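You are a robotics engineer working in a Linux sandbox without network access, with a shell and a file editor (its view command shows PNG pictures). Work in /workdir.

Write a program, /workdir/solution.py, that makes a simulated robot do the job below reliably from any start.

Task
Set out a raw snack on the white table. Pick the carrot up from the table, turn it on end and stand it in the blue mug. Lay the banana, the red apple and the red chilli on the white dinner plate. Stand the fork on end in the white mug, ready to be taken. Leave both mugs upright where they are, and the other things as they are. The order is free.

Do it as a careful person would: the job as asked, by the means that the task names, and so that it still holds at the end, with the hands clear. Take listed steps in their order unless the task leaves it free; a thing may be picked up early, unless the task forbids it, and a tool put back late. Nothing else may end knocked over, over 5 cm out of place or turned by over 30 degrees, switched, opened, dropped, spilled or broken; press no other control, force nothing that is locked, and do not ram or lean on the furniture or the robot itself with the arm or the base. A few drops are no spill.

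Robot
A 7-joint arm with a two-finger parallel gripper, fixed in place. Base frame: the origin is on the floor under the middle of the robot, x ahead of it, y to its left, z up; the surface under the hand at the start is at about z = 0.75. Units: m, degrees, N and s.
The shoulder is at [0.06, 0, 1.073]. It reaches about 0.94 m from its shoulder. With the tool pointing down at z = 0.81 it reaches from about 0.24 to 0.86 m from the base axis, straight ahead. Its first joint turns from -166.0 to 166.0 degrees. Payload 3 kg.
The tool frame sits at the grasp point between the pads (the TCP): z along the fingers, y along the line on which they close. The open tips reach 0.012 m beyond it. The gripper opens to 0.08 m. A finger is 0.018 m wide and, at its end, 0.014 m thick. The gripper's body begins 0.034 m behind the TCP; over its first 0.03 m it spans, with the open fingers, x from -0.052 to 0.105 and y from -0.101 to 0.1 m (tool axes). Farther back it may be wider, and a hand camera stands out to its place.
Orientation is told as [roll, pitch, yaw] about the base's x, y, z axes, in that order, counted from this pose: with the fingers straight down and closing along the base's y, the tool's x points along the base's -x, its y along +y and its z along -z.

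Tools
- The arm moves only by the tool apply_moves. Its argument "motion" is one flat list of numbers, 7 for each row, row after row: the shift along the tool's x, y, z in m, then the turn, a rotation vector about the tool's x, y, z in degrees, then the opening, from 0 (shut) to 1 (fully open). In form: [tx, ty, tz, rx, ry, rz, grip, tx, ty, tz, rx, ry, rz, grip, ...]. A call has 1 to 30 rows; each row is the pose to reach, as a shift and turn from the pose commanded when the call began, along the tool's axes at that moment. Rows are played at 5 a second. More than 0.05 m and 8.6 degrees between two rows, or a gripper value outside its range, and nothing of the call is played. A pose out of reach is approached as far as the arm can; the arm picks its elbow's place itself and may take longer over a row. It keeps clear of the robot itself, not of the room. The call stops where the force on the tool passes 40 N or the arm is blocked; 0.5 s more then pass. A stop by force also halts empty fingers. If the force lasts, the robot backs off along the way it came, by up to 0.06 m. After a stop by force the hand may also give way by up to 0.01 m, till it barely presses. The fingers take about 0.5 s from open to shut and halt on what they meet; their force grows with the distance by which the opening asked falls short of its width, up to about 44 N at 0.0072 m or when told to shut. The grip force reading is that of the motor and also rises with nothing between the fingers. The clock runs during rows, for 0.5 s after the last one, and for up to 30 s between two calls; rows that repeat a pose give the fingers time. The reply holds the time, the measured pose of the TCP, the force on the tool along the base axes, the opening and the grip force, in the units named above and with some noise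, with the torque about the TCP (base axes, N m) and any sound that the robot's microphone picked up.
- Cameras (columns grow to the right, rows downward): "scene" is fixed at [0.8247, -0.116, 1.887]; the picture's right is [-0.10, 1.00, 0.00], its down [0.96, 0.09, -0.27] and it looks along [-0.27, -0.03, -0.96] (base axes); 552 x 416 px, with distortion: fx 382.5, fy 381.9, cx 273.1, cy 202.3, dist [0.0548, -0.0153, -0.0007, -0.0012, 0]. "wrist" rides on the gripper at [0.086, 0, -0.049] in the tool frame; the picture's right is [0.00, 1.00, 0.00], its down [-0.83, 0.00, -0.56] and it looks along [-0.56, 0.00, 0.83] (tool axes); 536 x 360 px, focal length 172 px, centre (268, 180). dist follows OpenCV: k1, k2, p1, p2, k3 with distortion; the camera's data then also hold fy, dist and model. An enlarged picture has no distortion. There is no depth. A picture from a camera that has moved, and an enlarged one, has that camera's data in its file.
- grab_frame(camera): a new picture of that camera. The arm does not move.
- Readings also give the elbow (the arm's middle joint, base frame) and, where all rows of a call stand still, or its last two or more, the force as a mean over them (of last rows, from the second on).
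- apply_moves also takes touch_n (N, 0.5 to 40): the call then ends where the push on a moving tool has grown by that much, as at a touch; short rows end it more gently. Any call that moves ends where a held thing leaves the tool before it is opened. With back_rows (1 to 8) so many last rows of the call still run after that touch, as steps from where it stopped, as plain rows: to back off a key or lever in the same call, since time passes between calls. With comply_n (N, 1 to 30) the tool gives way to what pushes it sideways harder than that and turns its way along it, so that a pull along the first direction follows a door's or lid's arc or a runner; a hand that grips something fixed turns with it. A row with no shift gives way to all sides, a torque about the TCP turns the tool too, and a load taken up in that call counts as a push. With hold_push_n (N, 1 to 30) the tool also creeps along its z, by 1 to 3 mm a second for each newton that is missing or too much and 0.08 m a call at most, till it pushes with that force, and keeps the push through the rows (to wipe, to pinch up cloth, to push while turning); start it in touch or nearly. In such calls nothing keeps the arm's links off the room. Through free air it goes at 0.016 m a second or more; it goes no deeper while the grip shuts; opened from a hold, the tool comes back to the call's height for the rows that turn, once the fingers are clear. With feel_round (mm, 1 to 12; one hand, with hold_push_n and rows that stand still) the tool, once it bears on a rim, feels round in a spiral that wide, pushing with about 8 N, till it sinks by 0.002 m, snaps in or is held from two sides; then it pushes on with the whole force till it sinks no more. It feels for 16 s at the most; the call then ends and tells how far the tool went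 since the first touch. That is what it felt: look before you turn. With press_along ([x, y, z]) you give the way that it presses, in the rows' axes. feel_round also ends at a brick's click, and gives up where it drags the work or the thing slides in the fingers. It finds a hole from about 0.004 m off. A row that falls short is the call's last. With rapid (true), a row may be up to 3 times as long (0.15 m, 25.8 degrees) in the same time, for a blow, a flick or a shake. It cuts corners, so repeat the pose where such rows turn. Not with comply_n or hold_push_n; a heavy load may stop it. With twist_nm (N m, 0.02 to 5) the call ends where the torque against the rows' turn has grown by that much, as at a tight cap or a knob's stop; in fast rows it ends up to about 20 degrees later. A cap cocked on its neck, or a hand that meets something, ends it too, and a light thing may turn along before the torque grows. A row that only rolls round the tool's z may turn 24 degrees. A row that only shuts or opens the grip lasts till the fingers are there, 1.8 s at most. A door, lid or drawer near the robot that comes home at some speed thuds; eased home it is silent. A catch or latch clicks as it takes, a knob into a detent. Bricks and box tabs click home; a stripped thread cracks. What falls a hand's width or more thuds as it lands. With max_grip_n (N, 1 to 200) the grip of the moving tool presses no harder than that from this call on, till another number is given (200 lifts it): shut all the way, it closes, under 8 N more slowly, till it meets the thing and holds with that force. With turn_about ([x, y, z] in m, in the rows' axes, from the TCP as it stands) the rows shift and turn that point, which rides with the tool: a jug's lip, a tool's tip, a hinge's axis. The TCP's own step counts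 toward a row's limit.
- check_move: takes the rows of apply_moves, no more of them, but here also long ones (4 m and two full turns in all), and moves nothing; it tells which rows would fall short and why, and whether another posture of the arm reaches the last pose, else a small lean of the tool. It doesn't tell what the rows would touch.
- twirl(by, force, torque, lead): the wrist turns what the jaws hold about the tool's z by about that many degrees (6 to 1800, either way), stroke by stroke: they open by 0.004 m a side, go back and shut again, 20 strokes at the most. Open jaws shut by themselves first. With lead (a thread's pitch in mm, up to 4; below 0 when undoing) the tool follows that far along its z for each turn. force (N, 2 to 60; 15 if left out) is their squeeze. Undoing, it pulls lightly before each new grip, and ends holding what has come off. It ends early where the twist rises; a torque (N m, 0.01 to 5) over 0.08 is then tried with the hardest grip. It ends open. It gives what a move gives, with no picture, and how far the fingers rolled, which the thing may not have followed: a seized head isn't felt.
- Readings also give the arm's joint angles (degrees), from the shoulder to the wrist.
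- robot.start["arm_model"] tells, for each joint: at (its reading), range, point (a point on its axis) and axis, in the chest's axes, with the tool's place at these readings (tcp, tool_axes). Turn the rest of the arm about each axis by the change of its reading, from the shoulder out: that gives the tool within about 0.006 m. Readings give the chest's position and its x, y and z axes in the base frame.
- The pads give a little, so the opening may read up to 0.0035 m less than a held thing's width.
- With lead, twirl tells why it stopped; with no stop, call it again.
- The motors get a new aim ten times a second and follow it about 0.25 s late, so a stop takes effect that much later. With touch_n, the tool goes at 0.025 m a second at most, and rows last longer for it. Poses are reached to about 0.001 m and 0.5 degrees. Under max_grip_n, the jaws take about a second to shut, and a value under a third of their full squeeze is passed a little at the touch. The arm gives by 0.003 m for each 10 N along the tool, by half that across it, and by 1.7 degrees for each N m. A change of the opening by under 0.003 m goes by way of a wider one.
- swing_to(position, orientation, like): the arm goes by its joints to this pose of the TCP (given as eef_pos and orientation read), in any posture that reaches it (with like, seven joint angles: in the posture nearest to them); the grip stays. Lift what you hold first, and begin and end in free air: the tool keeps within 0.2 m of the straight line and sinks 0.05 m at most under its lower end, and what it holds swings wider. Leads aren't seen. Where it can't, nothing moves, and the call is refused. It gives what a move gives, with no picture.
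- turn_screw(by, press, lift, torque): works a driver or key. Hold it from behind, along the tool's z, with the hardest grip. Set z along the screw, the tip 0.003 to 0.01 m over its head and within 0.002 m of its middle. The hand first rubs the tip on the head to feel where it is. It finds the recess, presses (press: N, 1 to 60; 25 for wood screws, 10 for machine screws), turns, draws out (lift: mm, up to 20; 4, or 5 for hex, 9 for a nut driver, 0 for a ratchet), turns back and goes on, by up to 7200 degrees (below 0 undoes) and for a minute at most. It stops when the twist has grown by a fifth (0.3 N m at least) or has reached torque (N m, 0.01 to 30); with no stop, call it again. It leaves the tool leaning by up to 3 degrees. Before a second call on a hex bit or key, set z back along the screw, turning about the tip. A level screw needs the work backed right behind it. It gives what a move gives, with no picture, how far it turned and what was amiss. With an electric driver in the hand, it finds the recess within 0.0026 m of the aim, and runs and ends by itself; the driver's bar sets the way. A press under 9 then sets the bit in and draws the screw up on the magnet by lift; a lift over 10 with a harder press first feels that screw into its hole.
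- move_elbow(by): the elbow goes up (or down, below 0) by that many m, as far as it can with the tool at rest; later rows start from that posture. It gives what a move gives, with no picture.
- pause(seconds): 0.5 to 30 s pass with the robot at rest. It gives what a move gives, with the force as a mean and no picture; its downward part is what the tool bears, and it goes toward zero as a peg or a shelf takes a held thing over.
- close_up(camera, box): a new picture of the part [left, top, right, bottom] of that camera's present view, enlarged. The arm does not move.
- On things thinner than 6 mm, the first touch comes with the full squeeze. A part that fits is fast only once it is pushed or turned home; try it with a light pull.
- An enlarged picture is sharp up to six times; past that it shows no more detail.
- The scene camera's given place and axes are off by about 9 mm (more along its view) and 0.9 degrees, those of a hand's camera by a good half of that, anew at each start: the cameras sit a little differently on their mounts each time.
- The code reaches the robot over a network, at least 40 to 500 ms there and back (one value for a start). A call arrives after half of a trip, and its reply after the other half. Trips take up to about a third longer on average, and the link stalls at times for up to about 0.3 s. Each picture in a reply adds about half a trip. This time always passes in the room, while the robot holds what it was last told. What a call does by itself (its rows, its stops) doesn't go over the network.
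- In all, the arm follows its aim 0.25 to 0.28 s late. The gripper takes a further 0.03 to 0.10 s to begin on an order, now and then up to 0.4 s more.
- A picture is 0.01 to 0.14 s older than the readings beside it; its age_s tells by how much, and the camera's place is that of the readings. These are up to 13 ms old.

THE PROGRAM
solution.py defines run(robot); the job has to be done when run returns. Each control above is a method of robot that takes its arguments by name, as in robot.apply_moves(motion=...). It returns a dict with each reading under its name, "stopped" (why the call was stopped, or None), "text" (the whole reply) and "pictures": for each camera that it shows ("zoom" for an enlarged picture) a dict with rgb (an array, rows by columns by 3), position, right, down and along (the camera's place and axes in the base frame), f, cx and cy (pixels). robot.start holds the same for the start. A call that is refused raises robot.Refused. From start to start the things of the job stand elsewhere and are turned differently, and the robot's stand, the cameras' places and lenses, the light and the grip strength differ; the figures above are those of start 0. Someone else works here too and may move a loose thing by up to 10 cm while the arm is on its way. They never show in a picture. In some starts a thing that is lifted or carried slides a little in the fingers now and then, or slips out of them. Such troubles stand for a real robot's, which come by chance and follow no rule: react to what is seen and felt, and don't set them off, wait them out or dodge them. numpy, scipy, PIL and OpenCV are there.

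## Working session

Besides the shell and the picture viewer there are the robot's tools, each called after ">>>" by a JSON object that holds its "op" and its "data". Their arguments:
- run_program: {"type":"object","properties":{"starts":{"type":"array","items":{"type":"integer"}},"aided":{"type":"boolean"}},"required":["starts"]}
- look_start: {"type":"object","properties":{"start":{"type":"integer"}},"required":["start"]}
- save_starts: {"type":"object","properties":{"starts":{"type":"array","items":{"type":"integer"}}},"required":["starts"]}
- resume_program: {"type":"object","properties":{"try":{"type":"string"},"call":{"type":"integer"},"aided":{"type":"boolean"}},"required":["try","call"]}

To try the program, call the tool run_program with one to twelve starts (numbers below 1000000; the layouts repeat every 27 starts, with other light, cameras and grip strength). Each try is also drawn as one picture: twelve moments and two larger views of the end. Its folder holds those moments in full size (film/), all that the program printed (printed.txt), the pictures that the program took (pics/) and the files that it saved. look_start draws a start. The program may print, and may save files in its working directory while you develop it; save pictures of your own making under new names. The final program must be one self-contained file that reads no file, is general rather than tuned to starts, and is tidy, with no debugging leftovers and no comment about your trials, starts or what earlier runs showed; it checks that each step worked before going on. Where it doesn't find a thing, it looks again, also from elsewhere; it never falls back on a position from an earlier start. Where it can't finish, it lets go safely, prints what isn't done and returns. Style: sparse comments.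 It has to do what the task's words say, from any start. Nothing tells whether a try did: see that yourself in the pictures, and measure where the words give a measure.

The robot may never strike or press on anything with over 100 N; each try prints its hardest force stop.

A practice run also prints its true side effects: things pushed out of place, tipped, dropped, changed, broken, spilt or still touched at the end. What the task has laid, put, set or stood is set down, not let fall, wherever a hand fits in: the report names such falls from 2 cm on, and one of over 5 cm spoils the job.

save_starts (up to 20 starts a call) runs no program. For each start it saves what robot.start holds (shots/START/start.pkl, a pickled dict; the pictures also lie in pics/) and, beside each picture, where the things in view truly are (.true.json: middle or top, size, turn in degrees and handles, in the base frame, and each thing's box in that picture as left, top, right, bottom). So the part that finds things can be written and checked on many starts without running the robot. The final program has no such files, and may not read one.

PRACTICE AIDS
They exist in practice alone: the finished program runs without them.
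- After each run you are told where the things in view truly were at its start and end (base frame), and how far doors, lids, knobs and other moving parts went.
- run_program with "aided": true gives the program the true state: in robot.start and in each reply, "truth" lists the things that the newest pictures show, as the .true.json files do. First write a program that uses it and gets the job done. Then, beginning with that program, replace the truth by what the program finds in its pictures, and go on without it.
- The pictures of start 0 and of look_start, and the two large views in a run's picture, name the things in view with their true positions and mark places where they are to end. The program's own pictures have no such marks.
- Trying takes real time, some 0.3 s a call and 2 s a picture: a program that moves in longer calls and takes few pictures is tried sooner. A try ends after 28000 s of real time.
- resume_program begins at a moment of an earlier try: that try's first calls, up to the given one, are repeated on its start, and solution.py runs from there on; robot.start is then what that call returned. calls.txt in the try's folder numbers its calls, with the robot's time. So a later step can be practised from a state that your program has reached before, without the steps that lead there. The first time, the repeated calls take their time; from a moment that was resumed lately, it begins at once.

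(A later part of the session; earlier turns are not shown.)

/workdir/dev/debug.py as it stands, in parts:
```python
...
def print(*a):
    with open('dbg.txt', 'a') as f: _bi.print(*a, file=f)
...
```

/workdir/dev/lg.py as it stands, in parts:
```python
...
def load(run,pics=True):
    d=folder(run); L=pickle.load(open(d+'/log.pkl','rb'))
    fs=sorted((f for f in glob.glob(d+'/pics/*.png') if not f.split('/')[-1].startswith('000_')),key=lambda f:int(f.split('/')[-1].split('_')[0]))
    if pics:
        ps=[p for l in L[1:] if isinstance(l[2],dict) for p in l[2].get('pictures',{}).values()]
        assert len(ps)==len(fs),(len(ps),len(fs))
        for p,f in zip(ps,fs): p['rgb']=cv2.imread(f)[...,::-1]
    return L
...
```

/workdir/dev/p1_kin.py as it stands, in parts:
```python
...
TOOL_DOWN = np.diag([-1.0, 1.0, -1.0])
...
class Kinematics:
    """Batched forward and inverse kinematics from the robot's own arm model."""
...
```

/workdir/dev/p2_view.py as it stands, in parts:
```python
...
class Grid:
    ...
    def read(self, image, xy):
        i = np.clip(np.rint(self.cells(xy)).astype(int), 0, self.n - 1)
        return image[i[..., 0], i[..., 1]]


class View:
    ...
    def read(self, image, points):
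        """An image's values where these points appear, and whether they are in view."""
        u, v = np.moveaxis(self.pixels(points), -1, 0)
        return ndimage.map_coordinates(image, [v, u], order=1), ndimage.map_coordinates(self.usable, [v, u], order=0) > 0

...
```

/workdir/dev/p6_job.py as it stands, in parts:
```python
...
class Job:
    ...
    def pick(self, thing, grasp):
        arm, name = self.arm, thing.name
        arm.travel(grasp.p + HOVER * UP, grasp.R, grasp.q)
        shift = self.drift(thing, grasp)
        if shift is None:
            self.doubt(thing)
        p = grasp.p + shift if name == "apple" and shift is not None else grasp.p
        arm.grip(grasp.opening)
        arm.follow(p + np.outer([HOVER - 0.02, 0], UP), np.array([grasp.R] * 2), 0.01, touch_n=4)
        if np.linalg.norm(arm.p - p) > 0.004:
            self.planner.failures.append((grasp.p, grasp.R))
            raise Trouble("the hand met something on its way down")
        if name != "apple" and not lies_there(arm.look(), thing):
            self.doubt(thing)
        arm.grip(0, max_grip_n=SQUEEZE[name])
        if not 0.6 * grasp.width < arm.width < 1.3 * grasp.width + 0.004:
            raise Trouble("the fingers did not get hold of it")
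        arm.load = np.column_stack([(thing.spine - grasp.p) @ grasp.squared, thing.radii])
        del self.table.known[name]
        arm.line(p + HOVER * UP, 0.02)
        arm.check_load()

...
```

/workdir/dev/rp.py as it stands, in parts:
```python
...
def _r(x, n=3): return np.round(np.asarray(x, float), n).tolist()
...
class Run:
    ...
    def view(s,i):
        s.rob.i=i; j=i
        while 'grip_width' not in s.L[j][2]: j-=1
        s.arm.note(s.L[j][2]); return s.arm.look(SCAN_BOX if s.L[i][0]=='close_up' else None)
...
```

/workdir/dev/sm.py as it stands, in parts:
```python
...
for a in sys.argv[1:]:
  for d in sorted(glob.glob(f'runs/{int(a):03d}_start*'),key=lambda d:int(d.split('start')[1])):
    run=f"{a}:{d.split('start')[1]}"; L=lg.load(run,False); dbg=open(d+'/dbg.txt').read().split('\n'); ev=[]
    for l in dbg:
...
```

>>> {"op": "run_program", "data": {"starts": [13,16,17,18,19,21,22,24,26], "aided": true}}

```text
start 13: the program ran to its end; ended at 405 s after 202 calls; force stops 0; side effects: none; picture: runs/012_start13/film.png
truly, at the start (base frame, m): carrot middle [0.307, 0.186, 0.766], turned 90.0 degrees; mug middle [0.444, 0.34, 0.797], turned -39.0 degrees; banana middle [0.745, 0.442, 0.766]; dinner plate middle [0.45, 0.56, 0.762], turned 0.0 degrees; apple middle [0.715, -0.073, 0.783], turned 132.0 degrees; chilli middle [0.66, 0.543, 0.759], turned 5.0 degrees; fork middle [0.48, 0.122, 0.761], turned -178.0 degrees; mug middle [0.504, -0.01, 0.797], turned 18.0 degrees
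truly, at the end (base frame, m): carrot middle [0.424, 0.35, 0.833], turned -177.0 degrees; mug middle [0.444, 0.34, 0.797], turned -39.0 degrees; banana middle [0.48, 0.523, 0.773]; dinner plate middle [0.45, 0.56, 0.762], turned 0.0 degrees; apple middle [0.442, 0.562, 0.789], turned -138.0 degrees; chilli middle [0.426, 0.612, 0.766], turned 6.0 degrees; fork middle [0.483, 0.011, 0.838], turned -81.0 degrees; mug middle [0.504, -0.01, 0.797], turned 18.0 degrees; potato middle [0.35, -0.199, 0.774], turned 0.0 degrees; masking tape middle [0.56, -0.26, 0.762], turned 0.0 degrees; onion middle [0.83, 0.0, 0.789], turned 10.0 degrees
truly, parts that move: clamp release lever turns from 0 (shut) to 20 (open) degrees: -0 at the start, -0 to -0 on the way, -0 at the end

start 16: the program ran to its end; ended at 458 s after 232 calls; force stops 0; side effects: none; picture: runs/012_start16/film.png
truly, at the start (base frame, m): carrot middle [0.362, 0.071, 0.766], turned -168.0 degrees; mug middle [0.586, 0.037, 0.797], turned 60.0 degrees; banana middle [0.695, 0.192, 0.766]; dinner plate middle [0.337, 0.338, 0.762], turned 86.0 degrees; apple middle [0.547, -0.145, 0.783], turned 2.0 degrees; chilli middle [0.799, 0.422, 0.759], turned 90.0 degrees; fork middle [0.365, -0.161, 0.761], turned 165.0 degrees; mug middle [0.507, -0.306, 0.797], turned -39.0 degrees
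truly, at the end (base frame, m): carrot middle [0.567, 0.035, 0.841], turned -56.0 degrees; mug middle [0.586, 0.037, 0.797], turned 60.0 degrees; banana middle [0.377, 0.311, 0.773]; dinner plate middle [0.337, 0.338, 0.762], turned 86.0 degrees; apple middle [0.331, 0.342, 0.789], turned 47.0 degrees; chilli middle [0.275, 0.355, 0.767], turned 90.0 degrees; fork middle [0.494, -0.268, 0.839], turned -84.0 degrees; mug middle [0.507, -0.306, 0.797], turned -39.0 degrees; onion middle [0.78, -0.25, 0.789], turned 10.0 degrees; masking tape middle [0.51, -0.51, 0.762], turned 0.0 degrees; hex key middle [0.64, -0.52, 0.752], turned 85.0 degrees; potato middle [0.3, -0.449, 0.774], turned 0.0 degrees
truly, parts that move: clamp release lever turns from 0 (shut) to 20 (open) degrees: -0 at the start, -0 to -0 on the way, -0 at the end; clamp jaw slides from -27 (shut) to 30 (open) mm: -0.8 at the start, -0.8 to -0.8 on the way, -0.8 at the end

start 17: the program ran to its end; ended at 1856 s after 870 calls; force stops 0; side effects: none; picture: runs/012_start17/film.png
truly, at the start (base frame, m): carrot middle [0.368, 0.357, 0.766], turned 38.0 degrees; mug middle [0.543, 0.49, 0.797], turned -68.0 degrees; banana middle [0.497, 0.698, 0.766]; dinner plate middle [0.18, 0.489, 0.762], turned 40.0 degrees; apple middle [0.781, 0.351, 0.783], turned -7.0 degrees; chilli middle [0.381, 0.739, 0.759], turned 33.0 degrees; fork middle [0.569, 0.089, 0.761], turned 164.0 degrees; mug middle [0.444, 0.271, 0.797], turned -50.0 degrees
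truly, at the end (base frame, m): carrot middle [0.511, 0.551, 0.828], turned 140.0 degrees; mug middle [0.543, 0.49, 0.797], turned -68.0 degrees; banana middle [0.239, 0.487, 0.773]; dinner plate middle [0.18, 0.489, 0.762], turned 40.0 degrees; apple middle [0.196, 0.485, 0.789], turned -21.0 degrees; chilli middle [0.134, 0.524, 0.765], turned 50.0 degrees; fork middle [0.528, 0.147, 0.761], turned 169.0 degrees; mug middle [0.444, 0.27, 0.797], turned -52.0 degrees; potato middle [0.671, -0.034, 0.774], turned 45.0 degrees
truly, parts that move: clamp release lever turns from 0 (shut) to 20 (open) degrees: -0 at the start, -0 to -0 on the way, -0 at the end

start 18: the program ran to its end; ended at 446 s after 234 calls; force stops 0; side effects: none; picture: runs/012_start18/film.png
truly, at the start (base frame, m): carrot middle [0.351, 0.179, 0.766], turned -74.0 degrees; mug middle [0.546, 0.435, 0.797], turned -167.0 degrees; banana middle [0.568, 0.627, 0.766]; dinner plate middle [0.105, 0.524, 0.762], turned -59.0 degrees; apple middle [0.778, 0.44, 0.783], turned -142.0 degrees; chilli middle [0.477, 0.688, 0.759], turned -139.0 degrees; fork middle [0.675, -0.017, 0.761], turned 67.0 degrees; mug middle [0.665, 0.156, 0.797], turned 172.0 degrees
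truly, at the end (base frame, m): carrot middle [0.549, 0.451, 0.838], turned -40.0 degrees; mug middle [0.546, 0.435, 0.797], turned -167.0 degrees; banana middle [0.15, 0.545, 0.773]; dinner plate middle [0.105, 0.524, 0.762], turned -59.0 degrees; apple middle [0.102, 0.519, 0.789], turned 7.0 degrees; chilli middle [0.079, 0.474, 0.765], turned -23.0 degrees; fork middle [0.668, 0.176, 0.838], turned -56.0 degrees; mug middle [0.665, 0.156, 0.797], turned 172.0 degrees; potato middle [0.742, -0.105, 0.774], turned 45.0 degrees; masking tape middle [0.933, 0.0, 0.762], turned 45.0 degrees
truly, parts that move: clamp release lever turns from 0 (shut) to 20 (open) degrees: -0 at the start, -0 to -0 on the way, -0 at the end

start 19: the program ran to its end; ended at 482 s after 234 calls; force stops 0; side effects: none; picture: runs/012_start19/film.png
truly, at the start (base frame, m): carrot middle [0.321, 0.072, 0.766], turned 57.0 degrees; mug middle [0.516, -0.013, 0.797], turned 77.0 degrees; banana middle [0.695, 0.192, 0.766]; dinner plate middle [0.317, 0.414, 0.762], turned -80.0 degrees; apple middle [0.62, -0.142, 0.783], turned -62.0 degrees; chilli middle [0.763, 0.439, 0.759], turned -71.0 degrees; fork middle [0.349, -0.189, 0.761], turned -92.0 degrees; mug middle [0.469, -0.192, 0.797], turned 3.0 degrees; takeout bowl middle [0.769, 0.058, 0.785], turned 0.0 degrees
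truly, at the end (base frame, m): carrot middle [0.51, -0.013, 0.841], turned -85.0 degrees; mug middle [0.516, -0.013, 0.797], turned 77.0 degrees; banana middle [0.357, 0.386, 0.773]; dinner plate middle [0.317, 0.414, 0.762], turned -80.0 degrees; apple middle [0.312, 0.41, 0.789], turned 28.0 degrees; chilli middle [0.271, 0.444, 0.767], turned 31.0 degrees; fork middle [0.445, -0.167, 0.838], turned -80.0 degrees; mug middle [0.469, -0.192, 0.797], turned 3.0 degrees; onion middle [0.78, -0.25, 0.789], turned 10.0 degrees; takeout bowl middle [0.769, 0.058, 0.785], turned 0.0 degrees
truly, parts that move: clamp release lever turns from 0 (shut) to 20 (open) degrees: -0 at the start, -0 to -0 on the way, -0 at the end

start 21: the program ran to its end; ended at 395 s after 203 calls; force stops 0; side effects: none; picture: runs/012_start21/film.png
truly, at the start (base frame, m): carrot middle [0.411, 0.08, 0.766], turned 75.0 degrees; mug middle [0.543, 0.03, 0.797], turned 168.0 degrees; banana middle [0.695, 0.192, 0.766]; dinner plate middle [0.316, 0.412, 0.762], turned -106.0 degrees; apple middle [0.706, -0.107, 0.783], turned -150.0 degrees; chilli middle [0.805, 0.3, 0.759], turned 146.0 degrees; fork middle [0.349, -0.298, 0.761], turned 97.0 degrees; mug middle [0.492, -0.254, 0.797], turned 132.0 degrees
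truly, at the end (base frame, m): carrot middle [0.57, 0.007, 0.839], turned 116.0 degrees; mug middle [0.544, 0.03, 0.797], turned 168.0 degrees; banana middle [0.355, 0.385, 0.773]; dinner plate middle [0.316, 0.412, 0.762], turned -106.0 degrees; apple middle [0.309, 0.411, 0.789], turned -19.0 degrees; chilli middle [0.257, 0.415, 0.766], turned 71.0 degrees; fork middle [0.497, -0.24, 0.839], turned -84.0 degrees; mug middle [0.492, -0.254, 0.797], turned 132.0 degrees; onion middle [0.78, -0.25, 0.789], turned 10.0 degrees; masking tape middle [0.51, -0.51, 0.762], turned 0.0 degrees; hex key middle [0.64, -0.52, 0.752], turned 85.0 degrees; potato middle [0.3, -0.449, 0.774], turned 0.0 degrees; paper cup middle [0.92, -0.23, 0.806], turned 0.0 degrees
truly, parts that move: clamp release lever turns from 0 (shut) to 20 (open) degrees: -0 at the start, -0 to -0 on the way, -0 at the end; clamp jaw slides from -27 (shut) to 30 (open) mm: -0.8 at the start, -0.8 to -0.8 on the way, -0.8 at the end

start 22: the program ran to its end; ended at 367 s after 206 calls; force stops 0; side effects: none; picture: runs/012_start22/film.png
truly, at the start (base frame, m): carrot middle [0.326, 0.136, 0.766], turned -135.0 degrees; mug middle [0.508, 0.105, 0.797], turned -117.0 degrees; banana middle [0.745, 0.242, 0.766]; dinner plate middle [0.366, 0.415, 0.762], turned -16.0 degrees; apple middle [0.639, -0.139, 0.783], turned -122.0 degrees; chilli middle [0.826, 0.44, 0.759], turned 66.0 degrees; fork middle [0.347, -0.241, 0.761], turned -85.0 degrees; mug middle [0.5, -0.225, 0.797], turned 83.0 degrees
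truly, at the end (base frame, m): carrot middle [0.501, 0.131, 0.841], turned -34.0 degrees; mug middle [0.508, 0.105, 0.797], turned -117.0 degrees; banana middle [0.412, 0.399, 0.773]; dinner plate middle [0.366, 0.415, 0.762], turned -16.0 degrees; apple middle [0.36, 0.412, 0.789], turned -2.0 degrees; chilli middle [0.322, 0.45, 0.766], turned 37.0 degrees; fork middle [0.479, -0.223, 0.839], turned -57.0 degrees; mug middle [0.5, -0.225, 0.797], turned 83.0 degrees; masking tape middle [0.56, -0.46, 0.762], turned 0.0 degrees; onion middle [0.83, -0.2, 0.789], turned 10.0 degrees; potato middle [0.35, -0.399, 0.774], turned 0.0 degrees; hex key middle [0.69, -0.47, 0.752], turned 85.0 degrees
truly, parts that move: clamp release lever turns from 0 (shut) to 20 (open) degrees: -0 at the start, -0 to -0 on the way, -0 at the end

start 24: the program ran to its end; ended at 540 s after 257 calls; force stops 0; side effects: none; picture: runs/012_start24/film.png
truly, at the start (base frame, m): carrot middle [0.348, -0.168, 0.766], turned 95.0 degrees; mug middle [0.571, 0.029, 0.797], turned 107.0 degrees; banana middle [0.695, 0.192, 0.766]; dinner plate middle [0.33, 0.274, 0.762], turned -83.0 degrees; apple middle [0.829, -0.094, 0.783], turned -47.0 degrees; chilli middle [0.83, 0.311, 0.759], turned -150.0 degrees; fork middle [0.24, -0.217, 0.761], turned -73.0 degrees; mug middle [0.475, -0.312, 0.797], turned 45.0 degrees
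truly, at the end (base frame, m): carrot middle [0.575, -0.006, 0.841], turned 79.0 degrees; mug middle [0.571, 0.029, 0.797], turned 107.0 degrees; banana middle [0.375, 0.258, 0.773]; dinner plate middle [0.33, 0.274, 0.762], turned -83.0 degrees; apple middle [0.321, 0.273, 0.789], turned 58.0 degrees; chilli middle [0.282, 0.305, 0.767], turned 32.0 degrees; fork middle [0.47, -0.299, 0.838], turned -100.0 degrees; mug middle [0.475, -0.312, 0.797], turned 45.0 degrees; masking tape middle [0.51, -0.51, 0.762], turned 0.0 degrees; potato middle [0.3, -0.449, 0.774], turned 0.0 degrees; onion middle [0.78, -0.25, 0.789], turned 10.0 degrees; hex key middle [0.64, -0.52, 0.752], turned 85.0 degrees
truly, parts that move: clamp release lever turns from 0 (shut) to 20 (open) degrees: -0 at the start, -0 to -0 on the way, -0 at the end; clamp jaw slides from -27 (shut) to 30 (open) mm: -0.8 at the start, -0.8 to -0.8 on the way, -0.8 at the end

start 26: the program ran to its end; ended at 406 s after 203 calls; force stops 0; side effects: none; picture: runs/012_start26/film.png
truly, at the start (base frame, m): carrot middle [0.334, 0.285, 0.766], turned -55.0 degrees; mug middle [0.606, 0.449, 0.797], turned -20.0 degrees; banana middle [0.568, 0.627, 0.766]; dinner plate middle [0.088, 0.557, 0.762], turned -35.0 degrees; apple middle [0.804, 0.214, 0.783], turned -59.0 degrees; chilli middle [0.422, 0.546, 0.759], turned 33.0 degrees; fork middle [0.51, 0.069, 0.761], turned 153.0 degrees; mug middle [0.645, 0.274, 0.797], turned 131.0 degrees; potato middle [0.241, 0.748, 0.776], turned 115.0 degrees
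truly, at the end (base frame, m): carrot middle [0.578, 0.468, 0.841], turned -55.0 degrees; mug middle [0.606, 0.449, 0.797], turned -20.0 degrees; banana middle [0.131, 0.578, 0.773]; dinner plate middle [0.088, 0.557, 0.762], turned -35.0 degrees; apple middle [0.087, 0.551, 0.789], turned 31.0 degrees; chilli middle [0.038, 0.537, 0.766], turned 91.0 degrees; fork middle [0.64, 0.281, 0.837], turned -49.0 degrees; mug middle [0.645, 0.274, 0.797], turned 131.0 degrees; potato middle [0.742, -0.105, 0.774], turned 45.0 degrees; onion middle [0.94, 0.375, 0.789], turned 55.0 degrees
truly, parts that move: clamp release lever turns from 0 (shut) to 20 (open) degrees: -0 at the start, -0 to -0 on the way, -0 at the end
```

```bash
cd /workdir; python3 dev/sm.py 12 | grep -v "fall fork \[.*0.01[0-7]\]" | grep -v "fall banana.*0.01[23]\]" | cut -c1-190 | head -130
```

```text
== 12:13 calls 203 tilts [53, 60] The snack is set out.
   [125] plan ('carrot', 'rev', 'g', 0.5, [0.306, 0.228, 0.765], 'tilt', 14, 14, 'open', 0.052, 'end', 1.8, [0.403, 0.35, 0.874], 54, [32, 23, 1, 103, 26, 100, -152])
== 12:16 calls 233 tilts [72, 61] The snack is set out.
   [10] survey ([-7.9, 4.4, -6.8, -2.3, 4.5, -4.4], ['white mug'])
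   [13] scene
   [65] plan ('chilli', '', 'g', 9.9, [0.807, 0.398, 0.766], 'tilt', 21, 179979, 'open', 0.046, 'end', 14.2, [0.285, 0.317, 0.782], 21, [53, -8, 3, 162, 56, 17, -94])
   (75) chilli: it slipped out of the fingers
   [93] plan ('chilli', '', 'g', 21.7, [0.282, 0.35, 0.775], 'tilt', 12, 179993, 'open', 0.026, 'end', 24.5, [0.282, 0.356, 0.785], 12, [61, 0, -5, 148, 18, 38, -72])
== 12:17 calls 871 tilts [117, 0] Not done: carrot, fork
   [9] scene
   [17] scene
   [25] scene
   [33] scene
   [71] scene
   [80] drift ('chilli', False)
   (80) chilli: it is not where it was
   [99] drift ('chilli', False)
   [101] STOP /pick stopped in row 12: the force on the tool changed by as much  p=[0.39, 0.727, 0.7737] w=0.0491 F=[0.2, -0.1, 0.1]
   (101) chilli: the hand met something on its way down
   [156] scene
   [200] scene
   [209] drift ('carrot', False)
   (209) carrot: it is not where it was
   [228] drift ('carrot', False)
   (232) REFUSED swing_to it found no way there; nothing moved
   (232) REFUSED apply_moves row 1 steps farther than a row can; nothing moved
   (232) Put off: row 1 steps farther than a row can; nothing moved
   (233)   slide carrot [9, 1, 26] /pick/line
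   (234)   slide carrot [-4, 1, -3] carry/goal_stays/glide
   (238)   slide carrot [4, -1, 4] /stand/lower/line
   (239)   fall carrot [-0.001, -0.008, 0.019]
   [254] study ('carrot', None, [], ['apple'])
   [256] scene
   (256) REFUSED swing_to it found no way there; nothing moved
   (256) Put off: the arm did not get there
   [268] scene
   [291] study ('white mug', None, [], ['apple'])
   [294] scene
   [301] study ('white mug', None, [], ['apple'])
   (301) REFUSED swing_to it found no way there; nothing moved
   (301) fork: the arm did not get there
   [347] study ('white mug', None, [], ['apple'])
   [350] scene
   [357] study ('white mug', None, [], ['apple'])
   (357) REFUSED swing_to it found no way there; nothing moved
   (357) fork: the arm did not get there
   [388] STOP /pick stopped in row 13: the force on the tool changed by as much  p=[0.5877, 0.1032, 0.7678] w=0.0297 F=[0.3, -0.3, 1.0]
   (388)   MOVED fork [-55, -3, 0] /pick hand 114->20
   [389] lies_there (fork, False)
   (389) fork: it is not where it was
   [422] study ('white mug', None, [], ['apple'])
   [425] scene
   [432] study ('white mug', None, [], ['apple'])
   (432) REFUSED swing_to it found no way there; nothing moved
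   (432) fork: the arm did not get there
   [475] study ('white mug', None, [], ['apple'])
   [478] scene
   [485] study ('white mug', None, [], ['apple'])
   (485) REFUSED swing_to it found no way there; nothing moved
   (485) fork: the arm did not get there
   [494] lower (0.029, 0.0077, False)
   (494) fork: it met something on its way down
   (495)   fall fork [0.0, 0.004, 0.027]
   [527] study ('white mug', None, [], ['apple'])
   [530] scene
   [537] study ('white mug', None, [], ['apple'])
   (537) REFUSED swing_to it found no way there; nothing moved
   (537) fork: the arm did not get there
   [546] lower (0.0234, 0.0078, False)
   (546) fork: it met something on its way down
   (547)   fall fork [0.0, -0.001, 0.023]
   [574] study ('carrot', None, [], ['apple'])
   [576] scene
   (576) REFUSED swing_to it found no way there; nothing moved
   (576) Put off: the arm did not get there
   [595] drift ('fork', False)
   (595) fork: it is not where it was
   [628] study ('white mug', None, [], ['apple'])
   [631] scene
   [638] study ('white mug', None, [], ['apple'])
   (638) REFUSED swing_to it found no way there; nothing moved
   (638) fork: the arm did not get there
   [681] study ('white mug', None, [], ['apple'])
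   [684] scene
   [691] study ('white mug', None, [], ['apple'])
   (691) REFUSED swing_to it found no way there; nothing moved
   (691) fork: the arm did not get there
   [734] study ('white mug', None, [], ['apple'])
   [737] scene
   [744] study ('white mug', None, [], ['apple'])
   (744) REFUSED swing_to it found no way there; nothing moved
   (744) fork: the arm did not get there
   [787] study ('white mug', None, [], ['apple'])
   [790] scene
   [797] study ('white mug', None, [], ['apple'])
   (797) REFUSED swing_to it found no way there; nothing moved
   (797) fork: the arm did not get there
   [840] study ('white mug', None, [], ['apple'])
   [843] scene
   [850] study ('white mug', None, [], ['apple'])
   (850) REFUSED swing_to it found no way there; nothing moved
   (850) fork: the arm did not get there
   (870) Not done: carrot, fork
== 12:18 calls 235 tilts [83, 60] The snack is set out.
   [11] survey ([0.9, 0.5, 1.8, -0.1, -3.3, -0.5], ['white mug'])
   [14] scene
   [133] STOP /pick stopped in row 12: the force on the tool changed by as much  p=[0.3475, 0.2026, 0.7788] w=0.0421 F=[0.8, 0.2, 0.9]
   (133) carrot: the hand met something on its way down
   (133)   MOVED carrot [37, -2, -2] /pick hand 111->27
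   [184] study ('fork', None, ['blue mug'], ['carrot'])
   [186] scene
== 12:19 calls 235 tilts [73, 61] The snack is set out.
   [10] survey ([-7.1, 0.1, 1.4, -1.9, 7.9, -11.3], ['white mug'])
   [13] scene
   (130) carrot: the fingers did not get hold of it
   (132)   MOVED carrot [44, 83, 0] /pick hand 114->24
== 12:21 calls 204 tilts [86, 61] The snack is set out.
   [10] survey ([1.7, 1.8, 11.5, -7.6, 0.1, 10.4], ['white mug'])
   [12] scene
   (100)   slide apple [1, 0, 4] carry/goal_stays/glide
== 12:22 calls 207 tilts [73, 61] The snack is set out.
   [11] survey ([1.2, 1.9, 9.4, -12.7, -6.6, 7.0], ['white mug'])
   [14] scene
   [69] plan ('chilli', '', 'g', 12.9, [0.816, 0.407, 0.766], 'tilt', 28, 28, 'open', 0.047, 'end', 16.3, [0.292, 0.423, 0.783], 28, [65, 4, -6, 146, -68, 18, -75])
== 12:24 calls 258 tilts [73, 61] The snack is set out.
   [162] plan ('fork', 'ASIDE', 'g', 1.3, [0.25, -0.249, 0.765], 'tilt', 14, 180014, 'open', 0.04, 'end', 3.1, [0.344, -0.301, 0.765], 14, [-40, 0, -8, 151, 27, 31, 60])
   [189] plan ('fork', 'ASIDE', 'g', 1.0, [0.344, -0.3, 0.765], 'tilt', 14, 180014, 'open', 0.04, 'end', 3.0, [0.466, -0.17, 0.765], 14, [-21, 5, -4, 143, 20, 38, 45])
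== 12:26 calls 204 tilts [73, 60] The snack is set out.
   (73)   slide chilli [-6, 0, 0] carry/goal_stays/glide
```

View /workdir/runs/012_start17/film.png

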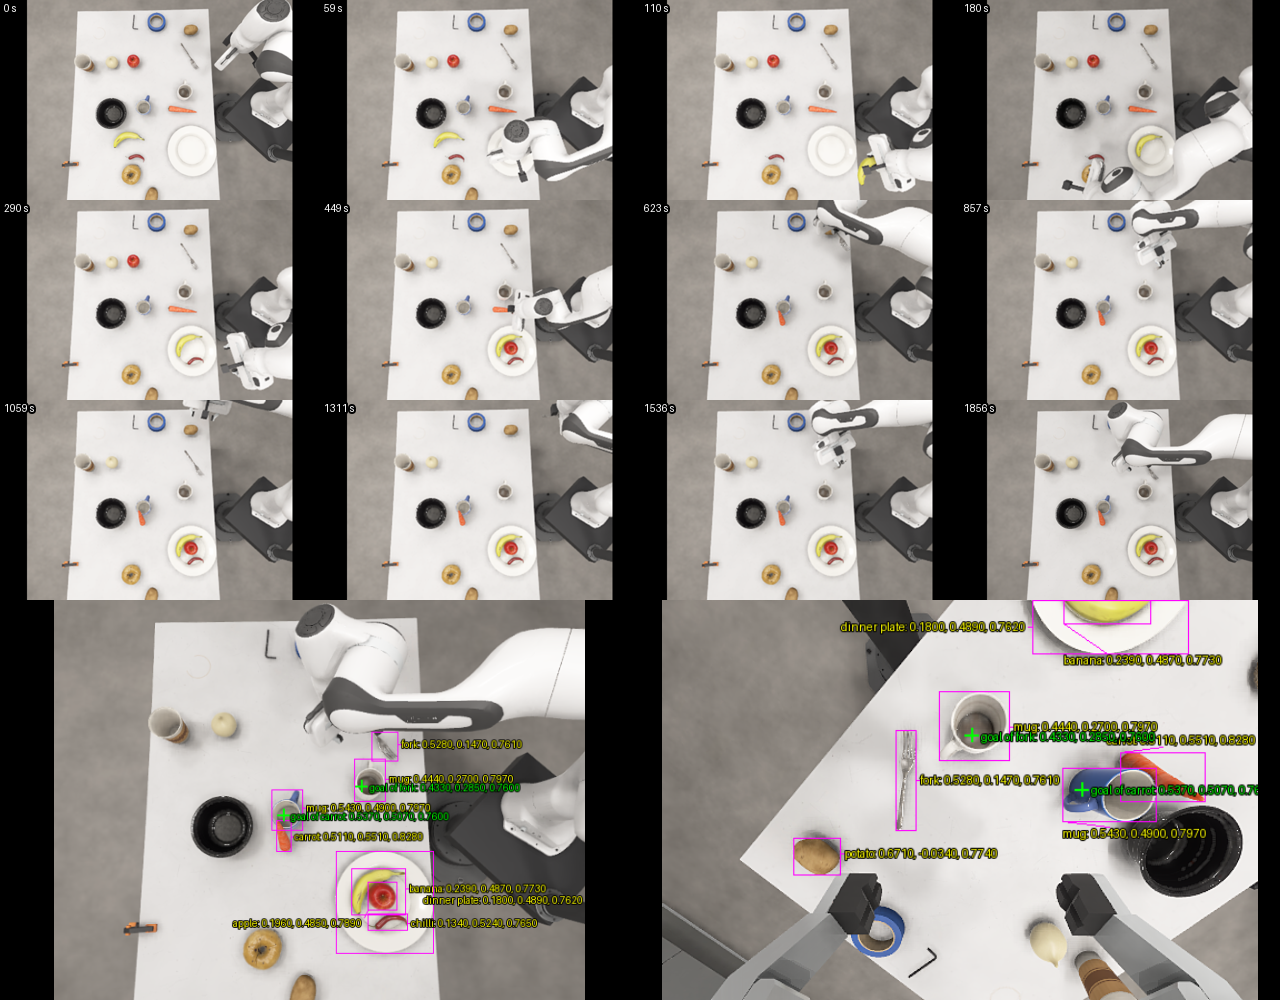

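```bash
cd /workdir && head -50 runs/012_start17/dbg.txt | cut -c1-200; python3 dev/lg.py calls 12:17 0 10;  grep -h survey runs/01[12]*/dbg.txt
```

```text
   REFUSED swing_to it found no way there; nothing moved
   REFUSED apply_moves row 1 steps farther than a row can; nothing moved
Put off: row 1 steps farther than a row can; nothing moved
[9] t=22 cpu=0.2 scene 
[15] t=31 cpu=2.1 study ('white mug', [0.436, 0.292, 0.845], [], [])
[17] t=37 cpu=0.2 scene 
[23] t=47 cpu=2.5 study ('blue mug', [0.542, 0.514, 0.845], [], [])
[25] t=53 cpu=0.2 scene 
[31] t=63 cpu=2.2 study ('plate', [0.174, 0.494, 0.775], [], [])
[33] t=70 cpu=0.2 scene 
[39] t=81 cpu=2.6 study ('banana', [0.506, 0.694, 0.767], [], [])
[39] t=81 cpu=1.4 plan ('banana', '', 'g', 1.7, [0.498, 0.671, 0.766], 'tilt', 21, 21, 'open', 0.057, 'end', 5.2, [0.235, 0.471, 0.787], 21, [56, 6, 12, 150, -6, 2, -176])
[42] t=88 cpu=0.1 drift ('banana', True)
[47] t=100 cpu=0.4 pick ('banana', 'w', 0.0289, 0.035)
[49] t=104 cpu=0.5 goal_stays ('plate', np.False_)
[55] t=112 cpu=2.1 study ('plate', [0.196, 0.489, 0.775], [], [])
[57] t=116 cpu=0.2 goal_stays ('plate', np.True_)
[59] t=125 cpu=0.0 lower (0.0006, 0.0282, False)
[69] t=137 cpu=2.1 study ('plate', [0.181, 0.486, 0.775], [], ['banana'])
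[71] t=144 cpu=0.1 scene 
[77] t=155 cpu=1.5 study ('chilli', [0.389, 0.732, 0.757], [], ['banana'])
[77] t=155 cpu=1.0 plan ('chilli', '', 'g', 4.6, [0.392, 0.728, 0.765], 'tilt', 14, 179986, 'open', 0.05, 'end', 7.5, [0.135, 0.511, 0.783], 14, [85, 8, -4, 141, -20, 18, 47])
[80] t=163 cpu=0.1 drift ('chilli', False)
chilli: it is not where it was
[90] t=174 cpu=1.6 study ('plate', [0.172, 0.479, 0.775], [], ['banana'])
[96] t=184 cpu=1.4 study ('chilli', [0.387, 0.732, 0.757], [], ['banana'])
[96] t=184 cpu=1.0 plan ('chilli', '', 'g', 4.9, [0.39, 0.728, 0.765], 'tilt', 14, 179986, 'open', 0.049, 'end', 7.8, [0.126, 0.503, 0.783], 14, [86, 7, -4, 143, -20, 18, 49])
[99] t=192 cpu=0.1 drift ('chilli', False)
   [101] t=198.6 STOP /pick stopped in row 12: the force on the tool changed by as much  p=[0.39, 0.727, 0.7737] w=0.0491 F=[0.2, -0.1, 0.1]
chilli: the hand met something on its way down
[111] t=211 cpu=2.3 study ('plate', [0.173, 0.478, 0.775], [], ['banana'])
[117] t=222 cpu=1.5 study ('chilli', [0.388, 0.731, 0.757], [], ['banana'])
[117] t=222 cpu=1.1 plan ('chilli', '', 'g', 4.3, [0.394, 0.733, 0.766], 'tilt', 21, 21, 'open', 0.043, 'end', 7.3, [0.131, 0.509, 0.781], 21, [91, 8, -10, 147, -10, 2, -163])
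[120] t=228 cpu=0.1 drift ('chilli', True)
[125] t=239 cpu=0.4 pick ('chilli', 'w', 0.0168, 0.016)
[127] t=243 cpu=0.3 goal_stays ('plate', np.False_)
[133] t=251 cpu=2.4 study ('plate', [0.184, 0.491, 0.775], [], ['banana'])
[135] t=257 cpu=0.4 goal_stays ('plate', np.False_)
[141] t=264 cpu=2.7 study ('plate', [0.184, 0.494, 0.775], [], ['banana'])
[144] t=278 cpu=0.0 lower (-0.0023, 0.0167, False)
[154] t=291 cpu=2.6 study ('plate', [0.18, 0.488, 0.775], [], ['chilli'])
[156] t=299 cpu=0.3 scene 
[162] t=310 cpu=1.6 study ('apple', [0.781, 0.345, 0.783], [], ['chilli'])
[162] t=310 cpu=0.8 plan ('apple', '', 'g', 0.2, [0.78, 0.344, 0.788], 'tilt', 10, 1010, 'open', 0.08, 'end', 0.9, [0.179, 0.488, 0.799], 10, [73, 6, 4, 137, -18, 34, -87])
[165] t=316 cpu=0.1 drift ('apple', True)
[169] t=327 cpu=0.3 pick ('apple', 'w', 0.0708, 0.075)
[172] t=334 cpu=0.3 goal_stays ('plate', np.False_)
[178] t=342 cpu=2.3 study ('plate', [0.194, 0.485, 0.775], [], ['chilli'])
[180] t=347 cpu=0.3 goal_stays ('plate', np.True_)
[182] t=356 cpu=0.0 lower (-0.0048, 0.0707, True)
0 start  0 0.0 [0.3924, 0.1195, 1.1527] 0.0801 0.1 [0.0, 0.5, 0.1] [-0.03, 0.01, 0.02] 
1 swing /survey/swing 0 2.9 [0.448, 0.4019, 1.042] 0.0801 0.0 [0.8, 0.0, 0.9] [0.04, 0.02, 0.02] 
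2 grab_ /survey 0       
3 swing_to it found no way there; nothing moved
4 apply /survey/swing/glide 12 6.8 [0.5506, 0.4531, 1.0414] 0.0801 0.1 [0.1, -0.1, 0.0] [-0.02, -0.01, 0.03] 
5 apply /survey/glide 22 12.0 [0.5878, 0.1731, 1.4452] 0.0801 0.1 [-0.1, 0.4, -0.4] [-0.01, -0.04, -0.02] 
6 apply /survey/glide 21 16.1 [0.1324, 0.0075, 1.5922] 0.0801 0.1 [0.7, 0.5, 0.7] [0.01, 0.01, -0.01] 
7 apply_moves row 1 steps farther than a row can; nothing moved
8 swing /scene/swing 0 22.1 [0.2852, -0.3088, 1.1298] 0.0801 0.0 [-0.1, 0.3, 0.3] [0.01, 0.0, 0.0] 
9 close /scene 0       
10 swing /scan/swing 0 26.8 [0.4496, 0.2877, 1.0613] 0.0801 0.1 [0.3, 0.0, 0.4] [0.02, -0.01, 0.02] 
[10] t=17 cpu=18.7 survey ([-1.6, 1.2, -5.3, 7.8, 0.5, 5.9], [])
[10] t=14 cpu=19.2 survey ([2.7, -0.7, 8.0, 3.2, -12.3, 2.0], [])
[10] t=14 cpu=20.9 survey ([-0.3, 2.9, 6.5, 1.4, 7.9, 3.9], [])
[11] t=16 cpu=17.5 survey ([3.8, 1.6, 6.3, 3.9, 0.8, -7.2], [])
[10] t=16 cpu=16.4 survey ([3.0, -3.1, -0.5, -0.2, 0.8, 9.8], [])
[10] t=15 cpu=18.7 survey ([-7.9, 4.4, -6.8, -2.3, 4.5, -4.4], ['white mug'])
[11] t=15 cpu=16.2 survey ([0.9, 0.5, 1.8, -0.1, -3.3, -0.5], ['white mug'])
[10] t=16 cpu=17.0 survey ([-7.1, 0.1, 1.4, -1.9, 7.9, -11.3], ['white mug'])
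[10] t=15 cpu=15.0 survey ([1.7, 1.8, 11.5, -7.6, 0.1, 10.4], ['white mug'])
[11] t=15 cpu=15.4 survey ([1.2, 1.9, 9.4, -12.7, -6.6, 7.0], ['white mug'])
[11] t=17 cpu=15.7 survey ([-1.7, -2.7, 1.0, 3.0, -8.6, 0.1], [])
[12] t=19 cpu=17.3 survey ([0.8, -1.7, -8.6, 2.3, 4.5, 5.0], [])
```

```bash
cd /workdir && cat > dev/t_x.py <<'EOF'
exec(open('dev/rp.py').read())
r=Run.__new__(Run); L=lg.load('12:17',False)
for i,l in enumerate(L):
    if isinstance(l[2],str) and l[0]=='swing_to' and i<400:
        j=i
        while isinstance(L[j][2],str) or 'joint angles' not in L[j][2]: j-=1
        print(i,l[3],_r(l[1]['position']),_r(l[1]['orientation'],0),_r(l[1]['like'],0),'from',L[j][2]['eef_pos'],L[j][2]['joint angles'])
m=Kinematics(L[0][2]); print(m.low,m.high)
EOF
python3 dev/t_x.py; python3 dev/lg.py calls 12:17 226 262 | cut -c1-150;  sed -n 50,80p runs/012_start17/dbg.txt | cut -c1-200
```

```text
3 /survey/swing [0.551, 0.458, 1.042] [0.0, 34.0, 68.0] [51.0, 57.0, -9.0, 34.0, -6.0, 121.0, -26.0] from [0.448, 0.4019, 1.042] [54.3, 9.5, 1.6, 112.1, -33.8, 73.4, -57.6]
257 /scene/swing [-0.227, 0.353, 1.13] [0.0, 0.0, 123.0] [121.0, -18.0, 7.0, 129.0, 2.0, 69.0, 4.0] from [0.2845, -0.3089, 1.1303] [-54.4, -31.6, 0.4, 140.8, 0.1, 71.0, -6.7]
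304 /carry/scene/swing [-0.227, 0.353, 1.13] [0.0, 0.0, 123.0] [121.0, -18.0, 7.0, 129.0, 2.0, 69.0, 4.0] from [-0.1745, 0.3911, 1.1245] [158.0, -21.5, -33.6, 129.3, -11.0, 69.6, 21.4]
360 /carry/scene/swing [-0.227, 0.353, 1.13] [0.0, 0.0, 123.0] [121.0, -18.0, 7.0, 129.0, 2.0, 69.0, 4.0] from [-0.1759, 0.3904, 1.1255] [156.2, -21.0, -31.8, 129.1, -10.1, 69.7, 20.7]
[-164.  -99. -164.    6. -164.  -33. -209.] [164.  99. 164. 174. 164. 179. 119.]
226 swing /pick/swing 0 435.9 [0.3293, 0.3357, 0.9454] 0.0798 0.1 [0.8, 0.9, -0.5] [-0.05, 0.02, -0.01] 
227 apply /pick/glide 3 437.3 [0.3297, 0.3363, 0.8762] 0.0798 0.0 [-0.3, 0.2, -0.6] [-0.02, -0.01, -0.03] 
228 grab_ /pick/drift 0       
229 apply /pick/grip 1 439.1 [0.3295, 0.3362, 0.8762] 0.0378 0.0 [0.0, -0.3, 1.6] [0.0, -0.02, -0.01] 
230 apply /pick 13 444.5 [0.3293, 0.3351, 0.7662] 0.0378 0.0 [0.0, 0.4, -0.1] [0.0, 0.02, -0.01] 
231 grab_ /pick 0       
232 apply /pick/grip 1 446.2 [0.3293, 0.335, 0.7661] 0.0154 20.9 [0.2, 0.0, -0.7] [0.01, -0.04, 0.04] 
233 apply /pick/line 7 448.4 [0.3289, 0.3363, 0.8757] 0.0152 21.7 [-0.1, 0.5, -0.4] [0.0, 0.03, 0.01] 
234 apply /carry/goal_stays/glide 22 454.1 [0.5006, 0.3814, 1.0043] 0.0151 20.9 [0.1, 0.1, 0.1] [-0.01, 0.02, -0.04] 
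235 grab_ /carry/goal_stays 0       
236 apply /carry/glide 7 457.0 [0.5226, 0.529, 1.0038] 0.0151 20.9 [0.6, 0.0, -0.5] [-0.02, -0.01, 0.0] 
237 apply /stand/lower/line 10 461.4 [0.5226, 0.5295, 0.9183] 0.015 20.8 [0.3, 0.0, -1.5] [0.0, 0.01, 0.04] 
238 apply /stand/lower/line 20 465.0 [0.5216, 0.5304, 0.8943] 0.0151 20.9 [-0.2, -0.2, -0.6] [0.0, -0.03, -0.01] stopped in row 14: the force on the t
239 apply /stand/release/grip 1 466.2 [0.5216, 0.5306, 0.8946] 0.0308 0.2 [-1.2, 0.1, 0.9] [0.02, 0.02, 0.03] 
240 apply /stand/release/line 2 467.4 [0.5215, 0.5306, 0.8989] 0.0308 0.1 [0.0, 0.0, -0.1] [-0.01, 0.02, 0.0] 
241 apply /stand/release/grip 1 468.6 [0.5215, 0.5306, 0.8988] 0.0797 0.1 [-0.9, -1.2, 0.2] [0.01, 0.04, -0.01] 
242 apply /scan/glide 4 470.8 [0.5224, 0.5294, 1.0263] 0.0797 0.1 [-0.2, 0.1, -0.8] [0.0, -0.01, 0.0] 
243 swing /scan/swing 0 472.8 [0.5709, 0.5194, 1.0619] 0.0797 0.1 [-0.2, 0.9, 0.3] [0.03, -0.03, -0.05] 
244 close /scan 0       
245 apply /scan/line 4 474.8 [0.5187, 0.432, 1.0632] 0.0797 0.0 [-0.4, -0.8, 0.6] [0.01, 0.01, -0.02] 
246 close /scan 0       
247 apply /scan/line 4 477.1 [0.622, 0.4305, 1.0616] 0.0797 0.1 [-0.5, -0.3, 0.0] [0.02, -0.02, 0.01] 
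248 close /scan 0       
249 swing /scan/swing 0 481.4 [0.5515, 0.5378, 1.0616] 0.0797 0.0 [0.1, 0.1, -0.9] [-0.01, -0.01, -0.01] 
250 close /scan 0       
251 apply /scan/line 4 483.4 [0.5013, 0.4473, 1.0603] 0.0797 0.2 [0.3, -1.1, -0.8] [0.02, 0.01, 0.0] 
252 close /scan 0       
253 apply /scan/line 4 485.7 [0.605, 0.4477, 1.061] 0.0797 0.0 [-0.1, -0.6, 1.5] [0.01, 0.0, -0.03] 
254 close /scan 0       
255 swing /scene/swing 0 490.0 [0.2845, -0.3089, 1.1303] 0.0797 0.0 [0.2, 0.4, -0.6] [-0.02, 0.0, -0.06] 
256 close /scene 0       
257 swing_to it found no way there; nothing moved
258 apply /scene/swing/glide 16 495.3 [0.3467, 0.3112, 1.1296] 0.0797 0.1 [-0.2, -0.5, -0.7] [0.02, -0.02, 0.04] 
259 apply /scene/swing/glide 15 501.7 [-0.1722, 0.3861, 1.13] 0.0797 0.0 [-0.4, -0.4, 0.8] [0.0, 0.02, 0.02] 
260 apply /scene/glide 3 502.7 [-0.1717, 0.3864, 1.1301] 0.0797 0.0 [1.2, -0.1, 0.6] [-0.01, 0.02, 0.0] 
261 swing /scan/swing 0 507.0 [0.384, 0.382, 1.062] 0.0797 0.0 [-0.1, 0.1, 0.1] [-0.03, -0.01, -0.02] 
262 close /scan 0       
[182] t=356 cpu=0.0 lower (-0.0048, 0.0707, True)
[192] t=368 cpu=2.4 study ('plate', [0.179, 0.484, 0.775], [], ['apple'])
[198] t=379 cpu=2.1 study ('blue mug', [0.543, 0.504, 0.845], [], ['apple'])
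[200] t=386 cpu=0.2 scene 
[206] t=395 cpu=3.2 study ('carrot', [0.392, 0.379, 0.763], [], ['apple'])
[206] t=395 cpu=3.4 plan ('carrot', '', 'g', 4.2, [0.33, 0.332, 0.765], 'tilt', 14, 179986, 'open', 0.036, 'end', 6.1, [0.524, 0.522, 0.899], 62, [32, 38, 2, 82, 58, 83, 58])
[209] t=406 cpu=0.2 drift ('carrot', False)
carrot: it is not where it was
[219] t=419 cpu=2.3 study ('blue mug', [0.54, 0.512, 0.845], [], ['apple'])
[225] t=428 cpu=2.3 study ('carrot', [0.387, 0.38, 0.763], [], ['apple'])
[225] t=428 cpu=2.8 plan ('carrot', '', 'g', 3.5, [0.33, 0.336, 0.765], 'tilt', 14, 179986, 'open', 0.037, 'end', 5.2, [0.522, 0.53, 0.893], 61, [32, 39, 2, 81, 59, 82, 58])
[228] t=437 cpu=0.1 drift ('carrot', False)
[233] t=448 cpu=0.3 pick ('carrot', 'w', 0.0152, 0.015)
[235] t=454 cpu=0.6 goal_stays ('blue mug', np.True_)
[238] t=465 cpu=0.0 lower (0.0012, 0.0151, True)
[248] t=477 cpu=2.8 study ('blue mug', [0.54, 0.512, 0.845], [], ['apple'])
[254] t=486 cpu=0.2 study ('carrot', None, [], ['apple'])
[256] t=490 cpu=0.2 scene 
   REFUSED swing_to it found no way there; nothing moved
Put off: the arm did not get there
[266] t=511 cpu=2.9 study ('white mug', [0.433, 0.278, 0.845], [], ['apple'])
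[268] t=518 cpu=0.2 scene 
[274] t=531 cpu=5.1 study ('fork', [0.539, 0.103, 0.758], [], ['apple'])
[274] t=531 cpu=1.7 plan ('fork', '', 'g', 0.9, [0.586, 0.09, 0.766], 'tilt', 21, 21, 'open', 0.029, 'end', 3.6, [0.415, 0.283, 0.866], 64, [20, 21, 1, 110, 33, 103, -152])
[277] t=542 cpu=0.3 drift ('fork', True)
[282] t=553 cpu=0.5 pick ('fork', 'w', 0.0076, 0.007)
[285] t=562 cpu=0.8 goal_stays ('white mug', np.False_)
[291] t=572 cpu=0.5 study ('white mug', None, [], ['apple'])
[294] t=582 cpu=0.5 scene 
[301] t=595 cpu=0.3 study ('white mug', None, [], ['apple'])
   REFUSED swing_to it found no way there; nothing moved
```

```bash
cd /workdir && cat > dev/t_piv.py <<'EOF'
exec(open('dev/rp.py').read())
what=sys.argv[1]
for a in sys.argv[2:]:
  for d in sorted(glob.glob(f'runs/{int(a):03d}_start*'),key=lambda d:int(d.split('start')[1])):
    run=f"{a}:{d.split('start')[1]}"; L=lg.load(run,False); hold=None; out=[]
    for i,(n,kw,r,tag) in enumerate(L):
        if not isinstance(r,dict) or 'eef_pos' not in r: continue
        T=[t for t in r.get('truth',[]) if t['name']==what]
        p=np.array(r['eef_pos']); R=Rotation.from_euler('xyz',r['orientation'],degrees=True).as_matrix()@TOOL_DOWN
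        if kw.get('max_grip_n') and T and np.linalg.norm(T[0]['centre']-p)<.08 and r['grip_width']>.002:
            hold=True; out.append(f"\n{run} [{i}] F={r['grasp_force']} w={r['grip_width']}")
        if 'release' in tag: hold=None
        if hold and T: out.append(str(np.int32(np.round((T[0]['centre']-p)@R*1000)).tolist()).replace(' ',''))
    print(*out,end='')
EOF
python3 dev/t_piv.py carrot 10 11 12; echo; python3 dev/t_piv.py fork 11 12 | grep -v "^12:17"
```

```text
10:2 [35] F=33.7 w=0.0197 [23,0,1] [23,1,1] [23,0,0] [23,1,1] [23,0,1] [23,1,1] [24,1,0]
10:9 [37] F=30.9 w=0.0196 [24,1,5] [24,1,5] [24,0,6] [24,1,7] [25,0,7] [24,0,6] [24,1,6]
10:11 [37] F=35.1 w=0.0159 [41,0,9] [41,0,9] [40,0,9] [40,0,9] [41,0,9] [41,0,9]
10:20 [37] F=42.0 w=0.0197 [-23,-1,8] [-23,-1,8] [-23,0,9] [-23,-1,9] [-23,-1,8] [-24,-1,8]
11:4 [131] F=40.0 w=0.0194 [24,0,1] [25,0,1] [25,1,1] [24,0,1] [25,1,1] [25,0,1]
11:6 [131] F=41.3 w=0.0194 [23,0,-3] [24,0,-3] [24,0,-3] [23,1,-3] [24,0,-2] [24,0,-3]
11:7 [130] F=36.2 w=0.02 [23,1,2] [24,0,2] [23,1,3] [24,1,2] [23,1,2] [23,1,2] [24,1,2]
11:8 [132] F=32.5 w=0.02 [23,0,5] [24,0,5] [23,0,5] [24,1,4] [23,1,5] [24,1,5]
12:13 [132] F=41.2 w=0.0284 [41,-2,9] [41,-1,10] [42,-1,9] [41,-1,10] [41,-2,9] [42,-2,9]
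12:16 [161] F=38.1 w=0.0194 [24,1,5] [24,1,5] [24,1,5] [24,1,6] [24,1,5] [24,1,6] [24,0,5]
12:17 [232] F=20.9 w=0.0154 [-43,-2,11] [-34,-1,37] [-38,0,34] [-37,0,34] [-38,1,34] [-33,1,38]
12:18 [156] F=41.4 w=0.0192 [21,5,4] [22,4,4] [23,4,5] [23,4,4] [23,4,4] [22,4,4]
12:19 [163] F=31.9 w=0.0197 [25,0,13] [25,1,14] [25,1,13] [25,1,13] [25,1,13] [24,1,13] [25,0,13] [25,1,13]
12:21 [133] F=30.6 w=0.0158 [-40,-1,15] [-40,-1,15] [-40,-2,18] [-41,-1,18] [-40,0,18] [-41,0,18]
12:22 [137] F=28.1 w=0.0188 [29,1,7] [29,0,6] [30,1,6] [29,0,7] [30,0,7] [30,0,7]
12:24 [134] F=24.6 w=0.0199 [-24,-1,8] [-24,-1,8] [-24,-1,8] [-24,-1,8] [-24,-1,8] [-24,-1,9]
12:26 [133] F=36.6 w=0.0196 [24,1,1] [25,1,2] [25,0,1] [25,0,1] [25,1,1] [25,1,1]

11:4 [166] F=40.2 w=0.0212 [30,1,12] [30,0,12] [30,1,12] [30,1,13] [30,0,12] 
11:4 [193] F=38.3 w=0.0069 [8,0,8] [7,0,8] [7,0,8] [7,0,9] [7,-1,8] [8,0,8]
11:6 [185] F=41.7 w=0.0069 [7,0,7] [7,0,7] [7,0,7] [7,0,6] [8,0,7] [8,0,6]
11:7 [174] F=35.6 w=0.007 [6,0,8] [7,0,8] [6,0,8] [7,0,7] [7,0,8] [7,0,7]
11:8 [167] F=32.8 w=0.0066 [6,1,6] [6,0,6] [6,0,6] [6,0,6] [5,0,6] [5,0,6] [6,0,6]
12:13 [167] F=40.8 w=0.0072 [12,1,15] [12,0,15] [11,0,15] [12,1,15] [12,1,14] [12,0,15] [12,0,16]
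12:16 [197] F=38.1 w=0.0071 [8,0,8] [8,0,8] [8,0,8] [5,0,7] [4,0,8] [4,0,7] [4,0,7]
12:18 [199] F=41.8 w=0.0061 [7,0,8] [7,0,8] [7,0,8] [6,1,8] [6,0,7] [6,0,8] [6,-1,8]
12:19 [200] F=32.8 w=0.0084 [27,0,24] [27,0,24] [27,1,24] [27,1,24] [27,1,24] [27,0,24]
12:21 [168] F=30.1 w=0.0071 [6,0,7] [6,0,7] [6,0,8] [6,0,8] [6,0,7] [6,0,7] [6,0,7]
12:22 [172] F=28.2 w=0.0068 [5,0,8] [5,0,8] [4,0,8] [5,0,7] [4,0,8] [5,0,8]
12:24 [169] F=25.5 w=0.0215 [31,0,12] [31,0,13] [31,0,12] [31,-1,13] [31,0,12] 
12:24 [196] F=25.2 w=0.0215 [30,0,12] [30,0,12] [30,0,12] [30,0,13] [30,0,12] 
12:24 [223] F=25.2 w=0.0072 [8,0,6] [8,0,7] [8,0,7] [7,0,7] [8,0,6] [8,0,7]
12:26 [168] F=37.0 w=0.0066 [5,0,8] [4,0,8] [4,0,7] [5,0,8] [4,0,8] [5,0,8] [5,0,8]
```

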